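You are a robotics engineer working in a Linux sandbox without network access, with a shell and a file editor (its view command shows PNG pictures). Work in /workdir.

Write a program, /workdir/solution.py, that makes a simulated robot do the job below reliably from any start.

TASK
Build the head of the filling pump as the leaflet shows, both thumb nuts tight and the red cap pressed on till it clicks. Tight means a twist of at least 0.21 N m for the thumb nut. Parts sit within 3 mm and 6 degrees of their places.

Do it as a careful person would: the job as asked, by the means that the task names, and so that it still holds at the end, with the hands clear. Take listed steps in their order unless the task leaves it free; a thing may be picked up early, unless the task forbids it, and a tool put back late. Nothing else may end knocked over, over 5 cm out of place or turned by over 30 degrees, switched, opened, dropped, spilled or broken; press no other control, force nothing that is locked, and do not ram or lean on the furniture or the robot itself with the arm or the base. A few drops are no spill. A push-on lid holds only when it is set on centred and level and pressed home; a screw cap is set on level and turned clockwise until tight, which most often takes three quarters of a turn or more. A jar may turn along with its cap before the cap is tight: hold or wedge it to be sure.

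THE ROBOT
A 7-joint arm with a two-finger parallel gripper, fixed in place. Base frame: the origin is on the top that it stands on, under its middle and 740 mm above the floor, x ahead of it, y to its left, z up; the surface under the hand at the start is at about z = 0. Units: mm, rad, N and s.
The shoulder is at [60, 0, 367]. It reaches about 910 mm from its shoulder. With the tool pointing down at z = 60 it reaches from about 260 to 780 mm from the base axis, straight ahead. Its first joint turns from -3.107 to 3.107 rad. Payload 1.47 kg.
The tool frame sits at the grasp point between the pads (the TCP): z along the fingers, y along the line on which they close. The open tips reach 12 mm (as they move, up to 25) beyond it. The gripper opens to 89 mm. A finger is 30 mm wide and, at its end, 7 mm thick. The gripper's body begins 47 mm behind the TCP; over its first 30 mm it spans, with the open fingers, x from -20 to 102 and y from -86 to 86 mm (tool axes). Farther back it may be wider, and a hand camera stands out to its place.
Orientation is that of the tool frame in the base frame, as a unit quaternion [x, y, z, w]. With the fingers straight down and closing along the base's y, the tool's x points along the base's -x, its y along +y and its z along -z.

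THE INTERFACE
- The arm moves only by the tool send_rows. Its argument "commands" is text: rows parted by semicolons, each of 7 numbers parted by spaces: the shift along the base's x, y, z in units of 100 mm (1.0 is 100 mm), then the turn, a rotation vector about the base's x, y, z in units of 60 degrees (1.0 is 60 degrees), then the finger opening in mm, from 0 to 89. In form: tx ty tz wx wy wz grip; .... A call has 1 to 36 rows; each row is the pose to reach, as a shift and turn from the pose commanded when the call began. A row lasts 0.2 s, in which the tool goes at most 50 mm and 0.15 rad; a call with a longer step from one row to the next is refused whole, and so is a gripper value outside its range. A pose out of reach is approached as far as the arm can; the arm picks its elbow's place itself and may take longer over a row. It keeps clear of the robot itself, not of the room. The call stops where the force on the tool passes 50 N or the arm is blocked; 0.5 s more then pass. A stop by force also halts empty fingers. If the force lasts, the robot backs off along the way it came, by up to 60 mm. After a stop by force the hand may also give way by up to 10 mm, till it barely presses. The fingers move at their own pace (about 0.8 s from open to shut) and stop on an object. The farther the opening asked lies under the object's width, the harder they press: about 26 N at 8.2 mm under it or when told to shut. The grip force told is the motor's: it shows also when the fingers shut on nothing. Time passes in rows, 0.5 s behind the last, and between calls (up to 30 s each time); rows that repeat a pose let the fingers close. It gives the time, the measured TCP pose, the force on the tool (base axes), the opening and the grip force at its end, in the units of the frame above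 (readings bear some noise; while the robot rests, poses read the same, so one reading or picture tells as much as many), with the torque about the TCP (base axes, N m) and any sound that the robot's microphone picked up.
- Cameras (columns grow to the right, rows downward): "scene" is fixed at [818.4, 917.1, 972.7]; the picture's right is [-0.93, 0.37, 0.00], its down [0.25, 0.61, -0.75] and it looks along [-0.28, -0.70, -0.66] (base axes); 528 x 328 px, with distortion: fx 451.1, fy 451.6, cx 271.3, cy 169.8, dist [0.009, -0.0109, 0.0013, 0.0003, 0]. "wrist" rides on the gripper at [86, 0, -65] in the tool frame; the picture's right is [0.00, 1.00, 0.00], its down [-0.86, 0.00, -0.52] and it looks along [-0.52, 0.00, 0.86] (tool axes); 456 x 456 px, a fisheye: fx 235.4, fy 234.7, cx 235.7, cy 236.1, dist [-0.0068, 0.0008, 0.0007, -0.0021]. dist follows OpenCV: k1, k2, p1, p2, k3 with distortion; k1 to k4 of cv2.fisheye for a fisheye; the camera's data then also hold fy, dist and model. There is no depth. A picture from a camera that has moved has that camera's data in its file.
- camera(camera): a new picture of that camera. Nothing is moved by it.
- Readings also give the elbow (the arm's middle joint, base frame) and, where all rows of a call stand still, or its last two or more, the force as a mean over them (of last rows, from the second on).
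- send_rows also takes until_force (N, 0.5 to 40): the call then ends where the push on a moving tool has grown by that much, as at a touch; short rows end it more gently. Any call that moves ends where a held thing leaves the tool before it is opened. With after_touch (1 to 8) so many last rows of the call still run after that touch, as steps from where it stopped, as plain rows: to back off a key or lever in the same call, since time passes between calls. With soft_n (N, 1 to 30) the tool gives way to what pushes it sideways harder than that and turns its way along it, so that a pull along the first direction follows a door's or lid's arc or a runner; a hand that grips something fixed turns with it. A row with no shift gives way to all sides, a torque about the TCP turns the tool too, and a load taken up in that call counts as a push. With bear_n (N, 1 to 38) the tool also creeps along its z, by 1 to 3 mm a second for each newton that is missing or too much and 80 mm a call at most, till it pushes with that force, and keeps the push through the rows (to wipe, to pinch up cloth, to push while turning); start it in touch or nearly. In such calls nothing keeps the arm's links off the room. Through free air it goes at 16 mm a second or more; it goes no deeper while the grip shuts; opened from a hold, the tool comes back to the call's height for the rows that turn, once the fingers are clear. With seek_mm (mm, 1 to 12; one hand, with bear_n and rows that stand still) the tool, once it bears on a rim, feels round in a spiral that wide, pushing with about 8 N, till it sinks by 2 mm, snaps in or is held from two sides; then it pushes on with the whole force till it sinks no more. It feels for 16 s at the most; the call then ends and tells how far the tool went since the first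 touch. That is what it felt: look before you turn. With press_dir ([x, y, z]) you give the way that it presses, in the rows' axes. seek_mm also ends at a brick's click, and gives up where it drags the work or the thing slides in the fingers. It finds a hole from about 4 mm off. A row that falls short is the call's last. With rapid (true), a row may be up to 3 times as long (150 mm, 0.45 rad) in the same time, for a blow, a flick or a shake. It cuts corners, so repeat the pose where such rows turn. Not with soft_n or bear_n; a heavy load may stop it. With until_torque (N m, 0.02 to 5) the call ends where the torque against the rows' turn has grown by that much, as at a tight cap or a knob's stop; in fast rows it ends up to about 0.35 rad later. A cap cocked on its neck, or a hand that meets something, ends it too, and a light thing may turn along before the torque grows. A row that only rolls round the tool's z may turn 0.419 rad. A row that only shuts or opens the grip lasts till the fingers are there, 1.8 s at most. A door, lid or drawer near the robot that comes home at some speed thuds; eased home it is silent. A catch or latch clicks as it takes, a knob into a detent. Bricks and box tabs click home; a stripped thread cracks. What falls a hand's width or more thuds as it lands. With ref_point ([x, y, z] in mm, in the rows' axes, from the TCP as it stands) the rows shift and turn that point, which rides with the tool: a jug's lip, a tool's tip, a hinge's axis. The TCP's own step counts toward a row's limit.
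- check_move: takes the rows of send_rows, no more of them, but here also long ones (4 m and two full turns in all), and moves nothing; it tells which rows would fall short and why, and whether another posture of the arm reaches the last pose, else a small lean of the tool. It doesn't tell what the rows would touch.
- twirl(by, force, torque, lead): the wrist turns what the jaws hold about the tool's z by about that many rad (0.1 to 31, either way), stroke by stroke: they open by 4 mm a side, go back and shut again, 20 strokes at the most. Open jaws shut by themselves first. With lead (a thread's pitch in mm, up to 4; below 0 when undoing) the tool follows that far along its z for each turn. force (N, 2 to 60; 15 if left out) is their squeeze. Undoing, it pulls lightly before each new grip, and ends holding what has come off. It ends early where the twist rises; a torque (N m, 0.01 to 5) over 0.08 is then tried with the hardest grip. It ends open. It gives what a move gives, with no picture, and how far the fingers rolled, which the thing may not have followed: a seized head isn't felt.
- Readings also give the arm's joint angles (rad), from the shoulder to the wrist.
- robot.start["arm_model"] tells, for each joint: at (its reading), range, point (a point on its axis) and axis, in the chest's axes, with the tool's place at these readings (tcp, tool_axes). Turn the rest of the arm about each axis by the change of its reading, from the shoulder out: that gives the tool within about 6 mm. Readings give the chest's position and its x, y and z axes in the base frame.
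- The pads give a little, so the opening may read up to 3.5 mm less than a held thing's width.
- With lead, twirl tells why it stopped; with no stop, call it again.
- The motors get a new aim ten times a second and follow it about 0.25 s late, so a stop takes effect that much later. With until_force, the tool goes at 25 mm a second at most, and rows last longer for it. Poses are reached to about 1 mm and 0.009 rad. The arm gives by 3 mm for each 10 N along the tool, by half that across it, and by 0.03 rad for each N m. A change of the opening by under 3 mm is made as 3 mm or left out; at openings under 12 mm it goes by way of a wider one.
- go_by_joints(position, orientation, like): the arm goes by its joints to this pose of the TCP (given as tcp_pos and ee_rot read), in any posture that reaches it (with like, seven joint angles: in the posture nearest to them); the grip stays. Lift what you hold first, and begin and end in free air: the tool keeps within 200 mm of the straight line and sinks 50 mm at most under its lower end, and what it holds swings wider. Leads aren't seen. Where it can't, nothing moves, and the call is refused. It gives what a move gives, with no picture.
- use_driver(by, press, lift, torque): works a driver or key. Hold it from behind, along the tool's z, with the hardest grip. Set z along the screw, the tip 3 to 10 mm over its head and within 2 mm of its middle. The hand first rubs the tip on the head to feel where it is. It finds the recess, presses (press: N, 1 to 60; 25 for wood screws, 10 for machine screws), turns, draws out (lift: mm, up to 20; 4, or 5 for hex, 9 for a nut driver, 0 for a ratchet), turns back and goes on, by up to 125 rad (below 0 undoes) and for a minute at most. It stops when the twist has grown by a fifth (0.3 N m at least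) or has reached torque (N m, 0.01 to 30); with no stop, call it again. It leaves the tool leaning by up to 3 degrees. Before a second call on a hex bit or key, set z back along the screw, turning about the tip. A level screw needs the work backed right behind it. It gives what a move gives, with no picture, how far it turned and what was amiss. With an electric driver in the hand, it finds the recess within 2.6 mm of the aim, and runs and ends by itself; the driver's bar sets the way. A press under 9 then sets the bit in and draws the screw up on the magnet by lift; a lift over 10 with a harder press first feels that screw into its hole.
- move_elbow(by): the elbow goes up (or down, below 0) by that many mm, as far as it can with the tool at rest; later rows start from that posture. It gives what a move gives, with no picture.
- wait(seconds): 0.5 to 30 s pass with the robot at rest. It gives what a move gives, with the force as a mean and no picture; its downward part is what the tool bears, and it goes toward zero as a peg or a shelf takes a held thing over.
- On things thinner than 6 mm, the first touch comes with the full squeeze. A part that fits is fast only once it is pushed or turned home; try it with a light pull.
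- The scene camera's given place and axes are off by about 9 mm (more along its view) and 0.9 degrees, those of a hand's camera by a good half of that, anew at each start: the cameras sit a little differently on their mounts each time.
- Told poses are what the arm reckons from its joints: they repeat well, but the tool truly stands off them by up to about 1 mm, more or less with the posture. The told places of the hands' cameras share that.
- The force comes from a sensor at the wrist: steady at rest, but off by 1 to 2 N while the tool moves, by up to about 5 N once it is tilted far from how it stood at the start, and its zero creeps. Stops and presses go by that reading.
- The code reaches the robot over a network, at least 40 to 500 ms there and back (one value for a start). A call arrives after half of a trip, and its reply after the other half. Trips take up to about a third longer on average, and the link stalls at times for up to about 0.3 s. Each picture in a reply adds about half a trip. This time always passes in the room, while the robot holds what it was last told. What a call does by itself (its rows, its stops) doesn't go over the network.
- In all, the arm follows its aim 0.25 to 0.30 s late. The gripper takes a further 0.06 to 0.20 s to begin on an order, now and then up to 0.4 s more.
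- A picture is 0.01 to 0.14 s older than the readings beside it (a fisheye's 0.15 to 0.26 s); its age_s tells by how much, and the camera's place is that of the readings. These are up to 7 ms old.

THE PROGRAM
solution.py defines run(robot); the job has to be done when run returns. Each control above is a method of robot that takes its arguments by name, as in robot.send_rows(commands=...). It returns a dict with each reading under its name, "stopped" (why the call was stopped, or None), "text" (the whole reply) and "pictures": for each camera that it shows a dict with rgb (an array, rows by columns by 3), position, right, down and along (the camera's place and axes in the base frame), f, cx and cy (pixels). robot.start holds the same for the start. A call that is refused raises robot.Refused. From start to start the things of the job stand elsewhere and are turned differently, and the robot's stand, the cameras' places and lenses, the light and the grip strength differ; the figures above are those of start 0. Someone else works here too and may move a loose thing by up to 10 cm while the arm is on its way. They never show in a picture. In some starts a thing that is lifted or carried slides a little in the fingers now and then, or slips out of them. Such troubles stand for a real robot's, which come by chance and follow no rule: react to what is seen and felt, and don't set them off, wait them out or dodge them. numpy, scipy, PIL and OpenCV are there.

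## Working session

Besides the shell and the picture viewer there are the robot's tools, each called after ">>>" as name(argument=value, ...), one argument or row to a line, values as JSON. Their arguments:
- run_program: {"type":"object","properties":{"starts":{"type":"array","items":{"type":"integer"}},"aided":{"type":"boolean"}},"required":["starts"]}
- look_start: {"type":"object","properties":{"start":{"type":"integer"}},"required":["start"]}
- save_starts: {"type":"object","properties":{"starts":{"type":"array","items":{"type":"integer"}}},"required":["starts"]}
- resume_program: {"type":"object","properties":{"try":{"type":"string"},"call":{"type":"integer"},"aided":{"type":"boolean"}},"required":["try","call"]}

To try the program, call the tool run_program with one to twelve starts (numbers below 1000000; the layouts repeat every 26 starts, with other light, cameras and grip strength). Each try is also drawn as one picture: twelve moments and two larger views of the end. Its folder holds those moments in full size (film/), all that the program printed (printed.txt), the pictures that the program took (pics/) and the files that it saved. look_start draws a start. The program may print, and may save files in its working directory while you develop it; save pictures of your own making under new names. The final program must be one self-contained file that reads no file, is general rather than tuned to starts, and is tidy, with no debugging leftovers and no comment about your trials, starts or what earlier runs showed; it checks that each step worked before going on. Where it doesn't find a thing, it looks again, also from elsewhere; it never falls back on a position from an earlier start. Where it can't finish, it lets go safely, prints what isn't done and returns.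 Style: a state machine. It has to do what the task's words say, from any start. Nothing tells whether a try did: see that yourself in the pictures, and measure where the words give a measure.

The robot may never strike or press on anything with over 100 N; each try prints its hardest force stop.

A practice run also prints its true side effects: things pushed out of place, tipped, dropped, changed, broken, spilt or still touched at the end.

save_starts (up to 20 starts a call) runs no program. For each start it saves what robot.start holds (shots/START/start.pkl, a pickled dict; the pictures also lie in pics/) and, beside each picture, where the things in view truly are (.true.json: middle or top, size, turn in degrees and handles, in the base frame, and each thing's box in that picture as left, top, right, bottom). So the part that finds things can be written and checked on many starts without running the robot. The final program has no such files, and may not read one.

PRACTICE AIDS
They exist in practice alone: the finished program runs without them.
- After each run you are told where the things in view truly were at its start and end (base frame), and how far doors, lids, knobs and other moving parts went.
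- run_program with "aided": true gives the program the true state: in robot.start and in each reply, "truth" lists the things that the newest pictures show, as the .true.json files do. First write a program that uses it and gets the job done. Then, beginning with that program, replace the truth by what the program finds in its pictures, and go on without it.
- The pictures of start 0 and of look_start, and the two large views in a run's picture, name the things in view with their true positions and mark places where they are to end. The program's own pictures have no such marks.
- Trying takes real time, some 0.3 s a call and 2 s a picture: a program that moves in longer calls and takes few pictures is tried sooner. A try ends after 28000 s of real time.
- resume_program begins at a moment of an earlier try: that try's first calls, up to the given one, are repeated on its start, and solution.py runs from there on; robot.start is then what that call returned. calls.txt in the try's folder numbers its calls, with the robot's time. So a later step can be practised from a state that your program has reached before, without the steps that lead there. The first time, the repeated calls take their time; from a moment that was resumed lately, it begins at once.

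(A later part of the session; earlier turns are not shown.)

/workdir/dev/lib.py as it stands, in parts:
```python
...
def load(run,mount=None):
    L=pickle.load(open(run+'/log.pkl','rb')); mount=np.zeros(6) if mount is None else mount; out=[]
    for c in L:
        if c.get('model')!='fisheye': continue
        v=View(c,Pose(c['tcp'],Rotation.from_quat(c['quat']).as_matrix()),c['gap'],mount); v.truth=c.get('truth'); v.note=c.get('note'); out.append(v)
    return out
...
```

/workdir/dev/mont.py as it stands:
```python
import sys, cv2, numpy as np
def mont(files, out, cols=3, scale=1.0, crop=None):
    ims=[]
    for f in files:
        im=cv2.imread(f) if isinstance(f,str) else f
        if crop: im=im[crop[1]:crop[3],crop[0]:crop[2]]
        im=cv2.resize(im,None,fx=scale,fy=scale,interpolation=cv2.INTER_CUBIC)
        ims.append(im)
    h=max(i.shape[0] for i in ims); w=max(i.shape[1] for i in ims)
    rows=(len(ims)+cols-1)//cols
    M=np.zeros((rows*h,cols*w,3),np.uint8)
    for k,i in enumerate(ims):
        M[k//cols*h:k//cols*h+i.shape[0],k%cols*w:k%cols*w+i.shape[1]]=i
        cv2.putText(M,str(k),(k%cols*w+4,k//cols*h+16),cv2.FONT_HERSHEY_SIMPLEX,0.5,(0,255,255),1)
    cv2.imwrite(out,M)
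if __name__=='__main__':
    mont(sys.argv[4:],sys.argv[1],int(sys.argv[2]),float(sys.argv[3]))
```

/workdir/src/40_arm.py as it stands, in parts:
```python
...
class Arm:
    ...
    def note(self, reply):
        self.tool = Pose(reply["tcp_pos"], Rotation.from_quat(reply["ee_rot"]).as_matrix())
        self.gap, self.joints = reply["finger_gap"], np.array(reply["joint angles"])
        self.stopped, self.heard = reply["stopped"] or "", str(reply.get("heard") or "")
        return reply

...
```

```bash
cd /workdir && cat src/50_planner.py dev/hook.py dev/lib.py dev/show.py
```

```text
# ---------------------------------------------------------------- planning

PICK_ROOM = 12.0
RELEASE_ROOM = 8.0
LIFT = 95.0
TRAVEL_ROOM = 20.0

# A place of the tool at a part: the frames from there out to free air, and the joint angles at their end.
Stance = collections.namedtuple("Stance", "cost way joints")
Plan = collections.namedtuple("Plan", "cost grip pick")


def tilt_cost(tool):
    tilt = np.pi - tool.lean
    return 1.2 * tilt ** 2 if tilt < 1.45 else np.inf


def bearing(point):
    return np.arctan2(point[1] - SHOULDER[1], point[0] - SHOULDER[0])


def ring_frame(angle, radius=390.0, tilt=-0.3):
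    """High over the table, with the camera on the outer side."""
    return hand_frame(SHOULDER * [1, 1, 0] + polar(radius, angle, 345), angle + np.pi, tilt)


class Planner:
    """Finds postures and ways that keep the hand, the arm and a load clear of these bodies."""

    def __init__(self, arm, bodies):
        self.arm, self.bodies, self.strains = arm, bodies, {}

    def hand_room(self, tool, gap, bodies, load=None, enough=12.0):
        """Free distance round the hand; a load is a body in the tool's frame."""
        pieces = [(Body(fingers_at(round(gap)), tool), 0), (Body(PALM, tool), 4), (Body(CAMERA, tool), 4)]
        if load:
            pieces.append((Body(load.shape, tool @ load.pose), 0))
        for body in bodies:
            if body.distance(tool((0, 0, -90))) < 230 + enough:
                for piece, padding in pieces:
                    enough = piece.clearance(body, enough + padding) - padding
        return enough

    @staticmethod
    def headroom(tool, gap):
        """How far the hand stays over the table."""
        return min(tool(fingers_at(round(gap)).wire)[:, 2].min(), tool(PALM.wire)[:, 2].min() - 6,
                   tool(CAMERA.wire)[:, 2].min() - 6)

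    def arm_room(self, joints):
        elbow, wrist, _ = chain(joints)
        points = np.linspace(elbow, wrist, 10)
        return min(points[:, 2].min(), *(body.distance(points).min() for body in self.bodies)) - 50

    def strain_at(self, tool):
        key = (*np.round(tool.p / 12), *np.round(tool.R[:, ::2].ravel() * 30))
        if key not in self.strains:
            self.strains[key] = best_posture(tool, self.arm.limits)[1]
        return self.strains[key]

    def ways_out(self, tool, rise, sideways):
        yield [tool, tool.shifted(rise * UP)]
        if sideways:
            for length, angle in itertools.product((45, 90, 140), (0, 0.5, -0.5, 1.0, -1.0)):
                aside = polar(length, bearing(tool.p) + angle, 6)
                yield [tool, tool.shifted(6 * UP), tool.shifted(aside), tool.shifted(aside + rise * UP)]

    def stance(self, tool, grip, part, bodies, rise, bound):
        """What it costs to work at this tool frame. With `part` given, that part is picked up there."""
        gap = grip.width + (PICK_ROOM if part else RELEASE_ROOM)
        cost = tilt_cost(tool)
        headroom = self.headroom(tool, grip.width) if cost < bound else 0
        if headroom < 1.2:
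            return None
        cost += 0.4 * max(0, 4 - headroom) + 0.5 * self.strain_at(tool)
        room = self.hand_room(tool, gap, bodies) if cost < bound else 0
        if room < 1.5:
            return None
        cost += 2 / room - 2 / 12
        if part and any(body.hides(part.middle[None], tool(self.arm.camera.p))[0] for body in bodies):
            cost += 1.0
        joints = best_posture(tool, self.arm.limits)[0]
        if cost >= bound or joints is None or self.arm_room(joints) < 0:
            return None
        load = part and Body(part.shape, tool.inverse() @ part.pose)
        beside = [body for body in bodies if body.shape is not PIN_BLOCK or not part or part.shape is not PIN]
        for way in self.ways_out(tool, rise, part and Body(STAND).distance(tool.p) < 160):
            frames = [between(a, b, share) for a, b in itertools.pairwise(way) for share in (0.25, 0.5, 0.75, 1)]
            end = best_posture(way[-1], self.arm.limits, joints)[0]
            if (end is not None and np.abs(end - joints).max() < 0.9 and self.arm_room(end) > 0
                    and all(self.hand_room(frame, gap, beside, load, 2.0) > 1.4 for frame in frames)
                    and (len(way) == 2 or all(self.hand_room(frame, gap, [part], None, 2.0) > 1 for frame in frames))
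                    and self.hand_room(way[-1], gap, bodies, load) > 8):
                return Stance(cost + 0.4 * (len(way) - 2), way, end)
        return None

    def best_stance(self, tools, grip, part, rise, bound=np.inf):
        best, bodies = None, [body for body in self.bodies if body is not part]
        for tool in sorted(tools, key=lambda tool: tilt_cost(tool) + 0.5 * self.strain_at(tool)
                           if tilt_cost(tool) < bound else np.inf):
            stance = self.stance(tool, grip, part, bodies, rise, best.cost - 0.02 if best else bound)
            best = stance or best
        return best

    def put(self, grip, places, rise, bound=np.inf):
        return self.best_stance([place @ grip.tool for place in places], grip, None, rise, bound)

    def plan(self, part, places, rise, avoid=()):
        """The best grip by which the part can be picked up and also brought to one of the places."""
        kind, best, tried = part.kind, None, 0
        starts = [part.pose @ alike for alike in kind.alike]
        putting = Planner(self.arm, [body for body in self.bodies if body is not part])
        ways = np.array([grip.tool.R[:, 2] for grip in kind.grips])
        floors = np.array([grip.cost for grip in kind.grips])
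        for frames in (starts, places):
            tilts = np.arccos(np.clip(-ways @ np.array([frame.R[2] for frame in frames]).T, -1, 1)).min(1)
            floors += np.where(tilts < 1.45, 1.2 * tilts ** 2, np.inf)
        for index in np.argsort(floors, kind="stable"):
            grip, bound = kind.grips[index], best.cost - 0.1 if best else 12.0
            if floors[index] >= bound or tried > 40 and best:
                break
            if self.hand_room(grip.tool, grip.width + PICK_ROOM, [Body(kind.shape)], None, 2.0) < 1:
                continue
            tools = [tool for tool in (start @ grip.tool for start in starts)
                     if not any(tool.apart(other)[0] < 15 and tool.apart(other)[1] < 0.3 for other in avoid)]
            pick = self.best_stance(tools, grip, part, LIFT, bound - grip.cost)
            put = pick and putting.put(grip, places, rise, bound - grip.cost - pick.cost)
            tried += bool(best or pick)
            if put:
                best = Plan(grip.cost + pick.cost + put.cost, grip, pick)
        return best

    def route(self, goal, gap, load):
        """Postures to pass through, joint by joint, from the arm's present one to the goal."""
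        start, limits = self.arm.joints, self.arm.limits

        def room(joints):
            tool = chain(joints)[2]
            lowest = (tool @ load.pose)(load.shape.wire)[:, 2].min() if load else np.inf
            return min(self.hand_room(tool, gap, self.bodies, load, TRAVEL_ROOM), self.headroom(tool, gap), lowest,
                       self.arm_room(joints) + TRAVEL_ROOM)

        ends = [(chain(joints)[2].p, room(joints)) for joints in (start, goal)]

        def passable(a, b):
            for joints in np.linspace(a, b, int(np.abs(b - a).max() / 0.05) + 4)[1:-1]:
                place = chain(joints)[2].p
                needed = min(free - 2 + 0.2 * np.linalg.norm(place - end) for end, free in ends)
                if room(joints) < min(needed, TRAVEL_ROOM - 1):
                    return False
            return True

        def raised(joints, height):
            tool = chain(joints)[2]
            return best_posture(tool.shifted(max(0, height - tool.p[2]) * UP), limits, joints)[0]

        def drawn_in(joints, height):
            tool = chain(joints)[2]
            return best_posture(Pose(ring_frame(bearing(tool.p)).p * [1, 1, 0] + height * UP, tool.R), limits, joints)[0]

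        routes = [[start, goal]]
        for height, detour in itertools.product((170, 230, 290, 360), (raised, drawn_in)):
            first, last = detour(start, height), detour(goal, height)
            routes += [[start, first, goal], [start, last, goal], [start, first, last, goal]]
        for route in routes:
            if all(stop is not None for stop in route) and all(passable(a, b) for a, b in itertools.pairwise(route)):
                return [joints for a, b in itertools.pairwise(route) if np.abs(b - a).max() > 0.005
                        for joints in np.linspace(a, b, int(np.abs(b - a)[:6].max() / 1.1) + 2)[1:]]
        raise Stuck("no clear way")

    def vantage(self, spot, distance, gap, used):
        """Joint angles from which the camera looks down on the spot, from elsewhere than the eyes used so far."""
        around = spot + np.concatenate([polar(radius, spread(0, 2 * np.pi, 8)) for radius in (15, 50, 100)])
        choices = []
        for heading, tilt in itertools.product(spread(0, 2 * np.pi, 12), (-0.3, 0.0, 0.35, 0.7)):
            frame = hand_frame((0, 0, 0), heading, tilt)
            camera = frame @ self.arm.camera
            ray = camera.R @ unit([0, -0.25, 1])
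            eye = spot - distance * ray
            tool = frame.shifted(eye - camera.p)
            joints, effort = best_posture(tool, self.arm.limits)
            if joints is not None:
                hidden = np.any([body.hides(around, eye) for body in self.bodies], axis=0).mean()
                again = sum(np.exp(-np.linalg.norm(eye - other) / 120) for other in used)
                choices.append((0.5 * effort + 2 * (1 + ray[2]) + 3 * hidden + 3 * again, tool, joints))
        for _, tool, joints in sorted(choices, key=lambda choice: choice[0]):
            if self.hand_room(tool, gap, self.bodies, None, 30.0) > 25 and self.arm_room(joints) > 10:
                return joints
        return None


# ===== DEV HOOK
import pickle as _pk, time as _tm, traceback as _tb
_LOG=[]; _OUT=[]; _S={'a':None,'state':'','t':0,'calls':0}
def _p(*a):
    _OUT.append('%3d %4.0f '%(_S['calls'],_S['t'])+' '.join(str(x) for x in a))
print=_p
def _f(v,n=1): return '['+' '.join('%.*f'%(n,x) for x in np.ravel(v))+']'
def _pp(P): return (P.p.copy(),P.R.copy()) if P is not None else None
class _R:
    def __init__(s,r): s.r=r; s.start=r.start; s.Refused=r.Refused
    def __getattr__(s,n):
        def call(**k):
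            _S['calls']+=1
            try: rep=getattr(s.r,n)(**k)
            except s.r.Refused as e:
                _p('  REFUSED',n,str(e)[:300]); raise
            _S['t']=rep.get('time_s',_S['t']); a=_S['a']
            if n=='camera':
                p=dict(rep['pictures']['wrist']); p.update(tcp=a.arm.tool.p.tolist(),quat=Rotation.from_matrix(a.arm.tool.R).as_quat().tolist(),gap=a.arm.gap,truth=rep.get('truth'),
                    note=dict(state=_S['state'],mount=a.arm.mount.copy(),hold=_pp(a.hold),goal=_pp(a.goal),kind=a.part and a.part.kind.name,part=a.part and _pp(a.part.pose),housing=a.table.housing and _pp(a.table.housing.pose),
                    fixed=[_pp(b.pose) for b in a.table.fixed],loose=[(b.kind.name,_pp(b.pose)) for b in a.table.loose],fitted=[(b.kind.name,_pp(b.pose)) for b in a.table.fitted],call=_S['calls']))
                _LOG.append(p); _p('  pic',len(_LOG)-1)
            else:
                opt={x:y for x,y in k.items() if x not in('commands','position','orientation','like')}
                short='approached as far' in rep['text']
                if rep['stopped'] or rep.get('heard') or short or n=='twirl' or 'soft_n' in k or 'bear_n' in k:
                    _p('  ',n,opt,_f(rep['tcp_pos']),'F',_f(rep['ft_force']),'gap',rep['finger_gap'],rep['finger_force'],(rep['stopped'] or '')[:130],rep.get('heard') or '','SHORT' if short else '',rep.get('fingers rolled',''))
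                if n=='go_by_joints':
                    d=np.abs(np.array(rep['joint angles'])-k['like']).max()
                    if d>0.15: _p('   posture off',_f(k['like'],2),_f(rep['joint angles'],2))
            return rep
        return call
def _wrap(name):
    f=getattr(Assembly,name)
    def g(self):
        _S['state']=name; t0=_tm.process_time()
        _p('==',name,len(self.table.fitted),'tcp',_f(self.arm.tool.p,0))
        if name=='approach':
            pl=self.plan; w=pl.pick.way
            _p('  ',self.part.kind.name,_f(self.part.middle),'cost %.2f tilt %.0f'%(pl.cost,np.degrees(np.pi-w[0].lean)),'tips',_f(pl.grip.tool((0,0,fingertip(pl.grip.width)))),'w',pl.grip.width,'ways',len(w),'q',_f(pl.pick.joints,2))
        if name in('release','press') and self.hold:
            P=self.arm.tool@self.hold; _p('   ended off goal (housing axes)',self.part.kind.name,_f(self.table.housing.pose.R.T@(P.p-self.goal.p),2),'ang %.1f'%np.degrees(P.apart(self.goal)[1]),'toolx',_f(self.table.housing.pose.R.T@self.arm.tool.R[:,0]))
        r=f(self)
        if name=='measure': _p('   housing',_f(self.table.housing.pose.p,2),'%.2f'%np.degrees(self.table.housing.pose.yaw),'mount',_f(self.arm.mount[:3],2),_f(self.arm.mount[3:]*1000)); _p('   loose',[(p.kind.name,_f(p.middle[:2],0)) for p in self.table.loose])
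        if _tm.process_time()-t0>8: _p('   cpu %.0f'%(_tm.process_time()-t0))
        return r
    setattr(Assembly,name,g)
for _n in _STATES: _wrap(_n)
_fih=fit_in_hand
def fit_in_hand(kind,hold,view,*a):
    r=_fih(kind,hold,view,*a); h=r[0]; m=kind.shape.middle
    tr=[t for t in (_LOG[-1]['truth'] or []) if np.linalg.norm(np.array(t['centre'])-view.tool(h(m)))<25]
    _p('   hold d',_f(h(m)-hold(m),2),_f(np.degrees(Rotation.from_matrix(h.R@hold.R.T).as_rotvec())),'b %.2f'%r[1],*[('true-est',_f(view.tool.local(t['centre'])-h(m)),'tilt',t['tilt']) for t in tr[:1]])
    return r
_fol=Table.follow
def _follow(self,part,view):
    b=part.pose; r=_fol(self,part,view)
    if r is False or part is _S['a'].part: _p('   follow',part.kind.name,r,_f(part.pose.p-b.p),'b %.2f'%belief(part,[view],self.bodies(part)))
    return r
Table.follow=_follow
_add=Table.add
def _add2(self,part,views):
    _p('   add',part.kind.name,_f(part.middle,0),'zaxis',_f(part.pose.R[:,2]),'b %.2f'%belief(part,views,self.bodies())); _add(self,part,views)
Table.add=_add2
def run(robot):
    import builtins
    t0=_tm.time()
    try:
        a=Assembly(_R(robot)); _S['a']=a; a.run()
    except Exception:
        _p('CRASH',_tb.format_exc())
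    finally:
        _pk.dump(_LOG,open('log.pkl','wb')); open('trace.txt','w').write('\n'.join(_OUT)+'\n')
        sb=[l[18:70] for l in _OUT if 'Setback' in l]
        builtins.print(_OUT[-1][-300:],'| real %.0f cpu %.0f'%(_tm.time()-t0,_tm.process_time()),'| setbacks',len(sb))
import sys,pickle,glob,time; sys.path.insert(0,'dev')
exec(compile(''.join(open(f).read()+'\n\n' for f in sorted(glob.glob('src/*.py'))),'solution','exec'))
from mont import mont
np.set_printoptions(precision=2,suppress=True,linewidth=160)
def load(run,mount=None):
    L=pickle.load(open(run+'/log.pkl','rb')); mount=np.zeros(6) if mount is None else mount; out=[]
    for c in L:
        if c.get('model')!='fisheye': continue
        v=View(c,Pose(c['tcp'],Rotation.from_quat(c['quat']).as_matrix()),c['gap'],mount); v.truth=c.get('truth'); v.note=c.get('note'); out.append(v)
    return out
def truth(views):
    T={}
    for v in views:
        for t in v.truth or []: T[(t['name'],tuple(t['centre']))]=t
    return list(T.values())
def overlay(v,bodies,zoom=3,pad=14,others=(),crop=True,r=1):
    uv=np.concatenate([v.pixels(b.pose(v.outline(b,others)[:,0])) for b in bodies])
    if not len(uv): uv=np.concatenate([v.pixels(b.pose(b.shape.wire)) for b in bodies])
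    lo=np.clip(uv.min(0)-pad,0,440).astype(int); hi=np.clip(uv.max(0)+pad,lo+8,456).astype(int)
    if not crop: lo=np.array([0,0]); hi=np.array([456,456])
    im=cv2.resize(v.rgb[lo[1]:hi[1],lo[0]:hi[0],::-1].astype(np.uint8),None,fx=zoom,fy=zoom,interpolation=cv2.INTER_CUBIC)
    for p in (uv-lo+0.5)*zoom-0.5: cv2.circle(im,(int(round(p[0])),int(round(p[1]))),r,(0,255,255),-1)
    return im
TSH={'roller pin':(PIN,0,4),'pump roller':(ROLLER,0,0),'rotor star':(STAR,6.5,0),'curved track':(TRACK,-22.5,0),'tube guide':(GUIDE,0,0),'pump cover':(COVER,0,0),'thumb nut':(NUT,0,0),'shaft cap':(CAP,0,0),'pin block':(PIN_BLOCK,0,0),'leaflet':(LEAFLET,0,0)}
def tbody(t):
    sh,dy,z=TSH[t['name']]
    return Body(sh,Pose.flat(*t['centre'][:2],t['foot_top_z'][0],np.radians(t['yaw']))@Pose((0,dy,0)))
def scene(s):
    R=pickle.load(open('dev/h.pkl','rb'))[s]
    V=load(f'runs/011_start{s}',R[2].copy())
    return V,Body(HOUSING,Pose.flat(*R[0][:2],0,R[1])),Body(LEAFLET,Pose.flat(*R[3][:2],0,R[4]))
import sys; sys.path.insert(0,'dev')
import pickle; from mont import mont
L=pickle.load(open(sys.argv[1]+'/log.pkl','rb'))
idx=eval(sys.argv[2])
mont([L[i]['rgb'][...,::-1].copy() for i in idx],'v/a.png',int(sys.argv[3]),float(sys.argv[4]),eval(sys.argv[5]) if len(sys.argv)>5 else None)
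print(len(L))
```

```bash
cd /workdir && cat dev/mont.py; cat > dev/t15.py <<'E'
exec(open('dev/lib.py').read())
run=sys.argv[1]; idx=eval(sys.argv[2])
L=pickle.load(open(run+'/log.pkl','rb'))
V=load(run)
ims=[]
for i in idx:
    v=V[i]; v.mount=v.note['mount']
    im=cv2.resize(v.rgb[150:456,90:390,::-1].astype(np.uint8),None,fx=1.6,fy=1.6,interpolation=cv2.INTER_CUBIC)
    ims.append(im)
mont(ims,'v/a.png',3,1.0)
E
python dev/t15.py runs/012_start46 "[10,11,12,15,16,17]"; grep -v "send_rows {'until_force': 6, 'soft_n': 2}" runs/012_start33/trace.txt | cut -c1-200 | sed -n 20,400p
```

```text
import sys, cv2, numpy as np
def mont(files, out, cols=3, scale=1.0, crop=None):
    ims=[]
    for f in files:
        im=cv2.imread(f) if isinstance(f,str) else f
        if crop: im=im[crop[1]:crop[3],crop[0]:crop[2]]
        im=cv2.resize(im,None,fx=scale,fy=scale,interpolation=cv2.INTER_CUBIC)
        ims.append(im)
    h=max(i.shape[0] for i in ims); w=max(i.shape[1] for i in ims)
    rows=(len(ims)+cols-1)//cols
    M=np.zeros((rows*h,cols*w,3),np.uint8)
    for k,i in enumerate(ims):
        M[k//cols*h:k//cols*h+i.shape[0],k%cols*w:k%cols*w+i.shape[1]]=i
        cv2.putText(M,str(k),(k%cols*w+4,k//cols*h+16),cv2.FONT_HERSHEY_SIMPLEX,0.5,(0,255,255),1)
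    cv2.imwrite(out,M)
if __name__=='__main__':
    mont(sys.argv[4:],sys.argv[1],int(sys.argv[2]),float(sys.argv[3]))
 20   36    add tube guide [310 653 21] zaxis [0.0 0.0 1.0] b 0.51
 20   36    add cover [550 -191 10] zaxis [0.0 0.0 1.0] b 0.50
 20   36    add thumb nut [463 64 8] zaxis [0.0 0.0 1.0] b 0.40
 20   36    housing [355.48 149.41 0.00] -90.35 mount [-3.69 -3.13 -5.47] [-3.3 6.8 5.3]
 20   36    loose [('curved track', '[327 -77]'), ('pin block', '[386 357]'), ('roller pin', '[391 317]'), ('roller pin', '[386 357]'), ('roller pin', '[382 397]'), ('roller', '[479 276]'), ('red cap'
 20   36    cpu 29
 20   36 == choose 0 tcp [358 150 255]
 20   36 == approach 0 tcp [358 150 255]
 20   36    roller pin [391.1 317.5 26.0] cost 0.79 tilt 0 tips [0.0 0.0 20.0] w 10 ways 2 q [0.73 0.28 0.03 2.29 -0.02 0.58 -0.13]
 23   70   pic 9
 25   76 == grasp 0 tcp [390 318 48]
 26   76   pic 10
 26   76    follow roller pin True [-0.2 0.0 -0.0] b 0.62
 30   83 == carry 0 tcp [390 317 144]
 31   83   pic 11
 31   83    hold d [-0.17 0.23 -0.01] [-0.0 -0.0 -0.0] b 0.33 ('true-est', '[0.6 0.1 -0.4]', 'tilt', 0)
 33   88 == insert 0 tcp [330 149 226]
 35   90   pic 12
 35   90    hold d [11.90 -0.13 4.30] [-0.0 4.2 0.0] b 0.52 ('true-est', '[-11.1 -0.1 -4.4]', 'tilt', 0)
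 48  107   pic 13
 48  107    hold d [7.81 -0.34 6.34] [0.1 1.0 0.0] b 0.40 ('true-est', '[-19.1 0.7 -11.1]', 'tilt', 4)
 54  116 == release 0 tcp [314 149 133]
 54  116    ended off goal (housing axes) roller pin [0.51 0.36 -0.09] ang 0.3 toolx [0.0 1.0 -0.1]
 56  119 == verify 0 tcp [313 149 205]
 57  119   pic 14
 57  119 == choose 1 tcp [313 149 205]
 57  119 == approach 1 tcp [313 149 205]
 57  119    roller pin [385.0 357.2 26.0] cost 0.81 tilt 0 tips [0.0 0.0 20.0] w 10 ways 2 q [0.84 0.34 -0.00 2.19 0.00 0.61 -0.08]
 61  127   pic 15
 63  134 == grasp 1 tcp [385 357 49]
 64  134   pic 16
 64  134    follow roller pin True [-0.1 -0.4 -0.0] b 0.57
 68  141 == carry 1 tcp [384 356 144]
 69  141   pic 17
 69  141    hold d [0.47 0.54 0.02] [0.0 -0.0 0.0] b 0.61 ('true-est', '[-0.2 -0.7 -0.4]', 'tilt', 1)
 70  144 == insert 1 tcp [368 125 224]
 72  147   pic 18
 72  147    hold d [-0.93 -0.26 -0.03] [0.1 0.0 0.0] b 0.32 ('true-est', '[1.4 -0.2 0.0]', 'tilt', 0)
 78  156 == release 1 tcp [369 126 119]
 78  156    ended off goal (housing axes) roller pin [0.11 0.78 -0.10] ang 0.5 toolx [-0.9 -0.5 0.0]
 80  160 == verify 1 tcp [369 126 205]
 81  160   pic 19
 81  160 == choose 2 tcp [369 126 205]
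 81  160 == approach 2 tcp [369 126 205]
 81  160    roller pin [380.2 396.6 26.0] cost 0.78 tilt 0 tips [0.0 0.0 20.0] w 10 ways 2 q [0.88 0.41 0.01 2.08 -0.01 0.65 -0.01]
 84  166   pic 20
 86  172 == grasp 2 tcp [380 397 49]
 87  172   pic 21
 87  172    follow roller pin True [-0.2 -0.1 -0.0] b 0.61
 91  179 == carry 2 tcp [380 396 145]
 92  179   pic 22
 92  179    hold d [-0.01 0.80 -0.02] [-0.1 0.0 -0.0] b 0.48 ('true-est', '[0.8 -0.3 -0.1]', 'tilt', 0)
 93  182 == insert 2 tcp [368 173 225]
 95  185   pic 23
 95  185    hold d [-0.14 0.12 -0.00] [0.1 -0.0 0.0] b 0.51 ('true-est', '[1.5 -0.5 -0.1]', 'tilt', 0)
104  198 == release 2 tcp [368 172 120]
104  198    ended off goal (housing axes) roller pin [-0.12 -0.94 -0.28] ang 0.3 toolx [-0.9 0.5 0.0]
106  202 == verify 2 tcp [368 172 205]
107  202   pic 24
107  202 == choose 3 tcp [368 172 205]
107  202 == approach 3 tcp [368 172 205]
107  202    roller [522.3 465.4 11.0] cost 0.68 tilt 0 tips [0.0 0.0 4.5] w 26 ways 2 q [0.79 0.88 -0.00 1.33 0.00 0.93 0.01]
111  209   pic 25
111  209    follow roller True [-0.3 1.0 0.0] b 0.79
113  215 == grasp 3 tcp [522 466 30]
114  215   pic 26
114  215    follow roller True [0.3 -0.4 -0.0] b 0.51
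118  222 == carry 3 tcp [523 466 124]
119  222   pic 27
119  222    hold d [-0.07 0.19 -0.00] [0.0 -0.0 -0.0] b 0.21 ('true-est', '[0.4 0.6 0.2]', 'tilt', 0)
121  227 == insert 3 tcp [330 149 208]
123  229   pic 28
123  229    hold d [0.25 0.51 -0.01] [0.0 0.0 -0.0] b 0.21 ('true-est', '[0.6 0.6 0.3]', 'tilt', 1)
129  240 == release 3 tcp [330 150 116]
129  240    ended off goal (housing axes) roller [-0.16 -0.43 0.51] ang 0.4 toolx [-0.0 1.0 -0.0]
131  244 == verify 3 tcp [329 150 205]
132  244   pic 29
132  244 == choose 4 tcp [329 150 205]
132  244 == approach 4 tcp [329 150 205]
132  244    roller [477.6 276.1 11.0] cost 0.73 tilt 0 tips [0.0 0.0 4.5] w 26 ways 2 q [0.60 0.43 -0.01 2.12 0.01 0.59 0.06]
135  249   pic 30
135  249    follow roller True [0.6 1.0 0.0] b 0.72
137  255 == grasp 4 tcp [478 277 29]
138  255   pic 31
138  255    follow roller True [-0.3 -0.3 0.0] b 0.51
141  261 == carry 4 tcp [478 277 124]
142  261   pic 32
142  261    hold d [-0.28 0.38 -0.01] [0.0 -0.0 0.0] b 0.30 ('true-est', '[1.1 -0.6 -0.1]', 'tilt', 0)
143  264 == insert 4 tcp [369 127 209]
145  266   pic 33
145  266    hold d [0.53 -0.34 0.01] [-0.1 -0.0 0.0] b 0.31 ('true-est', '[0.8 0.3 -0.0]', 'tilt', 0)
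151  277 == release 4 tcp [368 127 116]
151  277    ended off goal (housing axes) roller [-0.24 0.09 0.20] ang 0.3 toolx [0.9 0.5 0.0]
153  281 == verify 4 tcp [368 128 205]
154  281   pic 34
154  281 == choose 5 tcp [368 128 205]
154  281 == approach 5 tcp [368 128 205]
154  281    roller [483.3 171.5 11.0] cost 0.71 tilt 0 tips [0.0 0.0 4.5] w 26 ways 2 q [0.40 0.32 -0.02 2.30 0.01 0.53 0.38]
157  286   pic 35
157  286    follow roller True [0.4 0.2 0.0] b 0.77
159  292 == grasp 5 tcp [483 173 29]
160  292   pic 36
160  292    follow roller False [0.0 0.0 0.0] b 0.01
162  298 Setback: the roller has gone
162  298 == choose 5 tcp [484 171 125]
162  298 == seek 5 tcp [484 171 125]
165  302   pic 37
165  302    add roller [510 230 11] zaxis [0.0 0.0 1.0] b 0.77
165  302 == choose 5 tcp [422 155 203]
165  302 == approach 5 tcp [422 155 203]
165  302    roller [509.6 229.8 11.0] cost 0.71 tilt 0 tips [0.0 0.0 4.5] w 26 ways 2 q [0.46 0.44 0.02 2.10 -0.01 0.60 -0.30]
168  308   pic 38
168  308    follow roller True [0.0 -0.3 0.0] b 0.61
170  315 == grasp 5 tcp [509 230 30]
171  315   pic 39
171  315    follow roller True [-0.3 -0.1 0.0] b 0.74
175  321 == carry 5 tcp [510 229 124]
176  321   pic 40
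176  321    hold d [0.65 0.51 0.00] [0.0 -0.0 -0.0] b 0.43 ('true-est', '[0.3 -0.9 -0.2]', 'tilt', 0)
177  324 == insert 5 tcp [367 171 209]
179  326   pic 41
179  326    hold d [0.03 0.21 -0.01] [0.0 -0.0 0.0] b 0.43 ('true-est', '[0.1 -0.9 0.4]', 'tilt', 0)
185  337 == release 5 tcp [368 171 115]
185  337    ended off goal (housing axes) roller [0.61 0.23 0.10] ang 0.2 toolx [-0.9 0.5 0.0]
187  341 == verify 5 tcp [367 171 205]
188  341   pic 42
188  341 == choose 6 tcp [367 171 205]
188  341 == approach 6 tcp [367 171 205]
188  341    rotor star [483.7 361.8 9.0] cost 1.99 tilt 0 tips [0.0 -11.5 10.0] w 24 ways 2 q [0.69 0.55 0.02 1.90 -0.02 0.70 -0.26]
191  347   pic 43
191  347    follow rotor star True [-0.3 0.2 0.0] b 0.78
193  353 == grasp 6 tcp [481 358 35]
194  353   pic 44
194  353    follow rotor star True [-0.5 -0.8 0.0] b 0.66
198  360 == carry 6 tcp [480 357 130]
199  360   pic 45
199  360    hold d [-0.81 0.45 -0.10] [-0.1 -0.0 0.0] b 0.77 ('true-est', '[0.6 0.1 0.1]', 'tilt', 0)
200  363 == insert 6 tcp [343 150 214]
202  364   pic 46
202  364    hold d [0.71 0.08 -0.06] [-0.0 -0.0 -0.0] b 0.67 ('true-est', '[-0.0 -0.4 -0.3]', 'tilt', 0)
208  375 == release 6 tcp [343 150 142]
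208  375    ended off goal (housing axes) rotor star [0.04 -0.61 0.16] ang 0.1 toolx [-0.0 1.0 0.0]
210  379 == verify 6 tcp [344 150 205]
211  379   pic 47
211  379 == choose 7 tcp [344 150 205]
211  379 == approach 7 tcp [344 150 205]
211  379    curved track [326.8 -76.6 29.0] cost 1.09 tilt 0 tips [0.0 49.0 37.0] w 16 ways 2 q [-0.32 -0.20 0.05 2.83 0.02 0.51 -1.69]
213  387    posture off [-0.32 0.02 0.05 2.53 -0.00 0.59 -1.68] [-0.17 0.02 -0.10 2.53 0.01 0.59 -1.69]
215  389   pic 48
215  389    follow curved track True [0.9 -0.9 -0.0] b 0.82
217  395 == grasp 7 tcp [354 -81 62]
218  395   pic 49
218  395    follow curved track True [0.0 -0.3 0.0] b 0.80
222  402 == carry 7 tcp [354 -82 157]
223  402   pic 50
223  402    hold d [-0.78 0.29 -0.13] [0.1 -0.1 -1.1] b 0.81 ('true-est', '[1.2 -0.5 -0.6]', 'tilt', 0)
225  406 == insert 7 tcp [403 149 243]
227  408   pic 51
227  408    hold d [0.27 -0.18 -0.02] [0.1 -0.1 0.1] b 0.78 ('true-est', '[1.4 -1.0 -0.1]', 'tilt', 0)
233  422 == release 7 tcp [404 149 133]
233  422    ended off goal (housing axes) curved track [-0.35 -0.10 0.24] ang 0.3 toolx [-1.0 0.0 0.0]
235  426 == verify 7 tcp [403 149 205]
236  426   pic 52
236  426 == choose 8 tcp [403 149 205]
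236  426 == approach 8 tcp [403 149 205]
236  426    tube guide [308.3 653.5 21.0] cost 1.17 tilt 0 tips [0.0 0.0 12.0] w 70 ways 2 q [1.21 1.08 -0.00 0.97 0.00 1.10 0.48]
240  438   pic 53
240  438    follow tube guide True [-1.0 -1.7 0.0] b 0.66
242  444 == grasp 8 tcp [308 652 31]
243  444   pic 54
243  444    follow tube guide True [0.4 -0.2 0.0] b 0.42
247  451 == carry 8 tcp [308 651 126]
248  451   pic 55
248  451    hold d [-0.30 0.63 0.04] [0.1 -0.2 0.4] b 0.37 ('true-est', '[1.8 -0.1 -0.0]', 'tilt', 0)
250  457 == insert 8 tcp [292 151 211]
252  460   pic 56
252  460    hold d [0.14 0.33 0.08] [0.1 -0.1 0.3] b 0.44 ('true-est', '[0.9 -0.1 0.1]', 'tilt', 0)
267  479   pic 57
267  479    hold d [-0.00 -0.19 0.08] [0.0 -0.1 -0.0] b 0.46 ('true-est', '[1.6 -0.0 -0.6]', 'tilt', 0)
273  488 == release 8 tcp [290 150 101]
273  488    ended off goal (housing axes) tube guide [0.07 -1.69 -0.11] ang 0.1 toolx [-0.0 1.0 0.0]
275  493 == verify 8 tcp [290 151 205]
276  493   pic 58
276  493 == choose 9 tcp [290 151 205]
276  493 == approach 9 tcp [290 151 205]
276  493    cover [550.3 -191.0 10.0] cost 0.94 tilt 0 tips [0.0 41.0 8.0] w 12 ways 2 q [-0.34 0.57 0.01 1.86 -0.01 0.71 -0.57]
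279  498   pic 59
279  498    follow cover True [-0.6 1.3 0.0] b 0.81
281  504 == grasp 9 tcp [590 -180 33]
282  504   pic 60
282  504    follow cover True [0.1 -0.3 0.0] b 0.57
286  512 == carry 9 tcp [589 -181 128]
287  512   pic 61
287  512    hold d [-0.39 0.09 -0.21] [-0.0 -0.1 0.4] b 0.56 ('true-est', '[1.3 0.2 -0.1]', 'tilt', 0)
288  516 == insert 9 tcp [315 150 213]
290  518   pic 62
290  518    hold d [-0.23 -0.38 0.06] [0.2 0.1 0.2] b 0.46 ('true-est', '[1.2 0.1 0.2]', 'tilt', 0)
296  527 == release 9 tcp [314 149 162]
296  527    ended off goal (housing axes) cover [0.45 0.13 0.67] ang 0.7 toolx [0.0 -1.0 0.0]
298  531 == verify 9 tcp [314 149 211]
299  531   pic 63
299  531 == choose 10 tcp [314 149 211]
299  531    cpu 11
299  531 == approach 10 tcp [314 149 211]
299  531    thumb nut [222.0 183.6 8.0] cost 2.12 tilt 0 tips [-0.0 11.5 8.0] w 28.5 ways 2 q [1.32 -0.31 -0.56 3.02 -0.41 0.41 -1.18]
303  549   pic 64
303  549    follow thumb nut True [0.1 -0.5 0.0] b 0.51
305  555 == grasp 10 tcp [214 191 33]
306  555   pic 65
306  555    follow thumb nut True [0.1 -0.3 0.0] b 0.65
310  562 == carry 10 tcp [214 192 128]
311  562   pic 66
311  562    hold d [0.10 0.04 0.00] [-0.0 0.0 0.0] b 0.22
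312  564    go_by_joints {} [213.4 191.8 127.9] F [0.0 0.2 0.1] gap 18.5 0.1 the held thing left the tool; the commanded pose is now the measured one   
312  564    posture off [1.45 -0.59 -0.70 2.99 -0.58 0.72 -1.05] [1.53 -0.35 -0.82 3.01 -0.62 0.46 -1.04]
312  564 == lose 10 tcp [213 192 128]
313  566 Setback: the thumb nut slipped out
313  566 == seek 10 tcp [213 191 201]
316  573   pic 67
316  573    add thumb nut [221 185 8] zaxis [0.0 0.0 1.0] b 0.71
316  573 == choose 10 tcp [176 227 203]
316  573    cpu 15
316  573 == approach 10 tcp [176 227 203]
316  573    thumb nut [221.4 184.7 8.0] cost 2.16 tilt 0 tips [-0.0 9.5 8.0] w 28.5 ways 2 q [1.33 -0.31 -0.57 3.02 -0.42 0.42 -1.18]
319  597   pic 68
319  597    follow thumb nut True [0.5 -0.8 0.0] b 0.55
321  603 == grasp 10 tcp [216 191 32]
322  603   pic 69
322  603    follow thumb nut True [-0.1 -0.1 0.0] b 0.68
326  610 == carry 10 tcp [215 191 128]
327  610   pic 70
327  610    hold d [0.35 -0.07 -0.01] [-0.0 -0.0 0.0] b 0.59 ('true-est', '[1.3 -0.5 -0.0]', 'tilt', 1)
329  615 == insert 10 tcp [365 218 213]
331  616   pic 71
331  616    hold d [0.63 0.23 -0.01] [-0.0 -0.0 -0.0] b 0.66 ('true-est', '[0.6 -0.2 0.1]', 'tilt', 0)
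339  626 == release 10 tcp [364 218 175]
339  626    ended off goal (housing axes) thumb nut [-0.41 -0.10 8.12] ang 0.2 toolx [-0.3 1.0 0.0]
341  630 == verify 10 tcp [364 218 222]
342  630   pic 72
342  630 == tighten 10 tcp [364 218 222]
349  703    twirl {'by': 31, 'lead': 1.25, 'torque': 0.3} [355.1 216.0 164.7] F [0.0 0.2 0.2] gap 43.2 0.0    18.326
350  764    twirl {'by': 31, 'lead': 1.25, 'torque': 0.3} [355.5 216.3 162.3] F [0.0 0.0 -0.1] gap 42.2 0.0    15.708
351  824    twirl {'by': 31, 'lead': 1.25, 'torque': 0.3} [355.8 215.6 159.5] F [0.0 0.0 -0.3] gap 42.2 0.0 the twist at the wrist rose to the torque asked for   7.47
353  826   pic 73
353  826 == choose 11 tcp [356 216 210]
353  826 == approach 11 tcp [356 216 210]
353  826    thumb nut [464.7 64.4 8.0] cost 1.62 tilt 10 tips [0.0 0.0 6.6] w 28.5 ways 2 q [0.12 0.29 0.02 2.29 0.03 0.73 0.13]
355  840    posture off [0.21 0.07 -0.07 2.22 0.04 1.02 0.13] [0.04 0.07 0.10 2.23 0.02 1.02 0.14]
357  842   pic 74
357  842    follow thumb nut True [-1.3 0.2 0.0] b 0.75
359  848 == grasp 11 tcp [468 64 32]
360  848   pic 75
360  848    follow thumb nut True [0.1 0.1 0.0] b 0.79
364  854 == carry 11 tcp [467 64 126]
365  854   pic 76
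365  854    hold d [-0.01 0.42 -0.01] [-0.0 0.0 -0.0] b 0.37 ('true-est', '[0.6 0.8 0.1]', 'tilt', 1)
367  858 == insert 11 tcp [358 83 212]
369  859   pic 77
369  859    hold d [-0.69 0.40 -0.03] [-0.0 -0.0 -0.0] b 0.56 ('true-est', '[0.4 0.3 0.4]', 'tilt', 0)
375  868 == release 11 tcp [359 84 173]
375  868    ended off goal (housing axes) thumb nut [-0.56 -0.30 7.96] ang 0.2 toolx [-0.0 1.0 -0.2]
377  871 == verify 11 tcp [359 83 223]
378  871   pic 78
378  871 == tighten 11 tcp [359 83 223]
385  945    twirl {'by': 31, 'lead': 1.25, 'torque': 0.3} [355.9 84.0 165.1] F [0.2 -0.1 0.2] gap 43.6 0.1    19.199
386 1006    twirl {'by': 31, 'lead': 1.25, 'torque': 0.3} [355.0 83.8 160.9] F [0.3 0.3 0.1] gap 43.2 0.0    15.708
387 1060    twirl {'by': 31, 'lead': 1.25, 'torque': 0.3} [355.3 84.5 159.8] F [0.4 0.0 0.0] gap 42.2 0.0 the twist at the wrist rose to the torque asked for   4.363
389 1062   pic 79
389 1062 == choose 12 tcp [355 85 209]
389 1062 == approach 12 tcp [355 85 209]
389 1062    red cap [427.4 -262.8 10.0] cost 1.00 tilt 0 tips [0.0 0.0 4.5] w 22 ways 2 q [-0.61 0.31 -0.01 2.32 0.00 0.52 -0.09]
392 1068   pic 80
392 1068    follow red cap True [0.4 1.8 0.0] b 0.86
394 1075 == grasp 12 tcp [428 -260 30]
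395 1075   pic 81
395 1075    follow red cap True [-0.1 -0.1 0.0] b 0.52
399 1082 == carry 12 tcp [427 -261 124]
400 1082   pic 82
400 1082    hold d [-0.00 0.30 -0.00] [-0.0 0.0 -0.0] b 0.27 ('true-est', '[0.1 0.5 -0.3]', 'tilt', 1)
401 1085 == insert 12 tcp [355 149 209]
403 1087   pic 83
403 1087    hold d [0.03 0.20 -0.00] [-0.0 0.0 0.0] b 0.30 ('true-est', '[0.4 0.3 0.1]', 'tilt', 1)
407 1092 == press 12 tcp [355 149 174]
407 1092    ended off goal (housing axes) red cap [0.09 -0.06 9.70] ang 0.4 toolx [-0.3 1.0 -0.0]
408 1097    send_rows {'until_force': 30} [355.9 150.0 159.1] F [-4.8 -1.7 15.6] gap 21.4 17.9  snap  
408 1097 == release 12 tcp [356 150 159]
408 1097    ended off goal (housing axes) red cap [-0.67 0.96 -5.59] ang 0.5 toolx [-0.3 1.0 0.0]
410 1101 == verify 12 tcp [354 149 203]
411 1101   pic 84
411 1101 == choose 13 tcp [354 149 203]
411 1101 == finish 13 tcp [354 149 203]
413 1103   pic 85
413 1103 The pump head is built.
```

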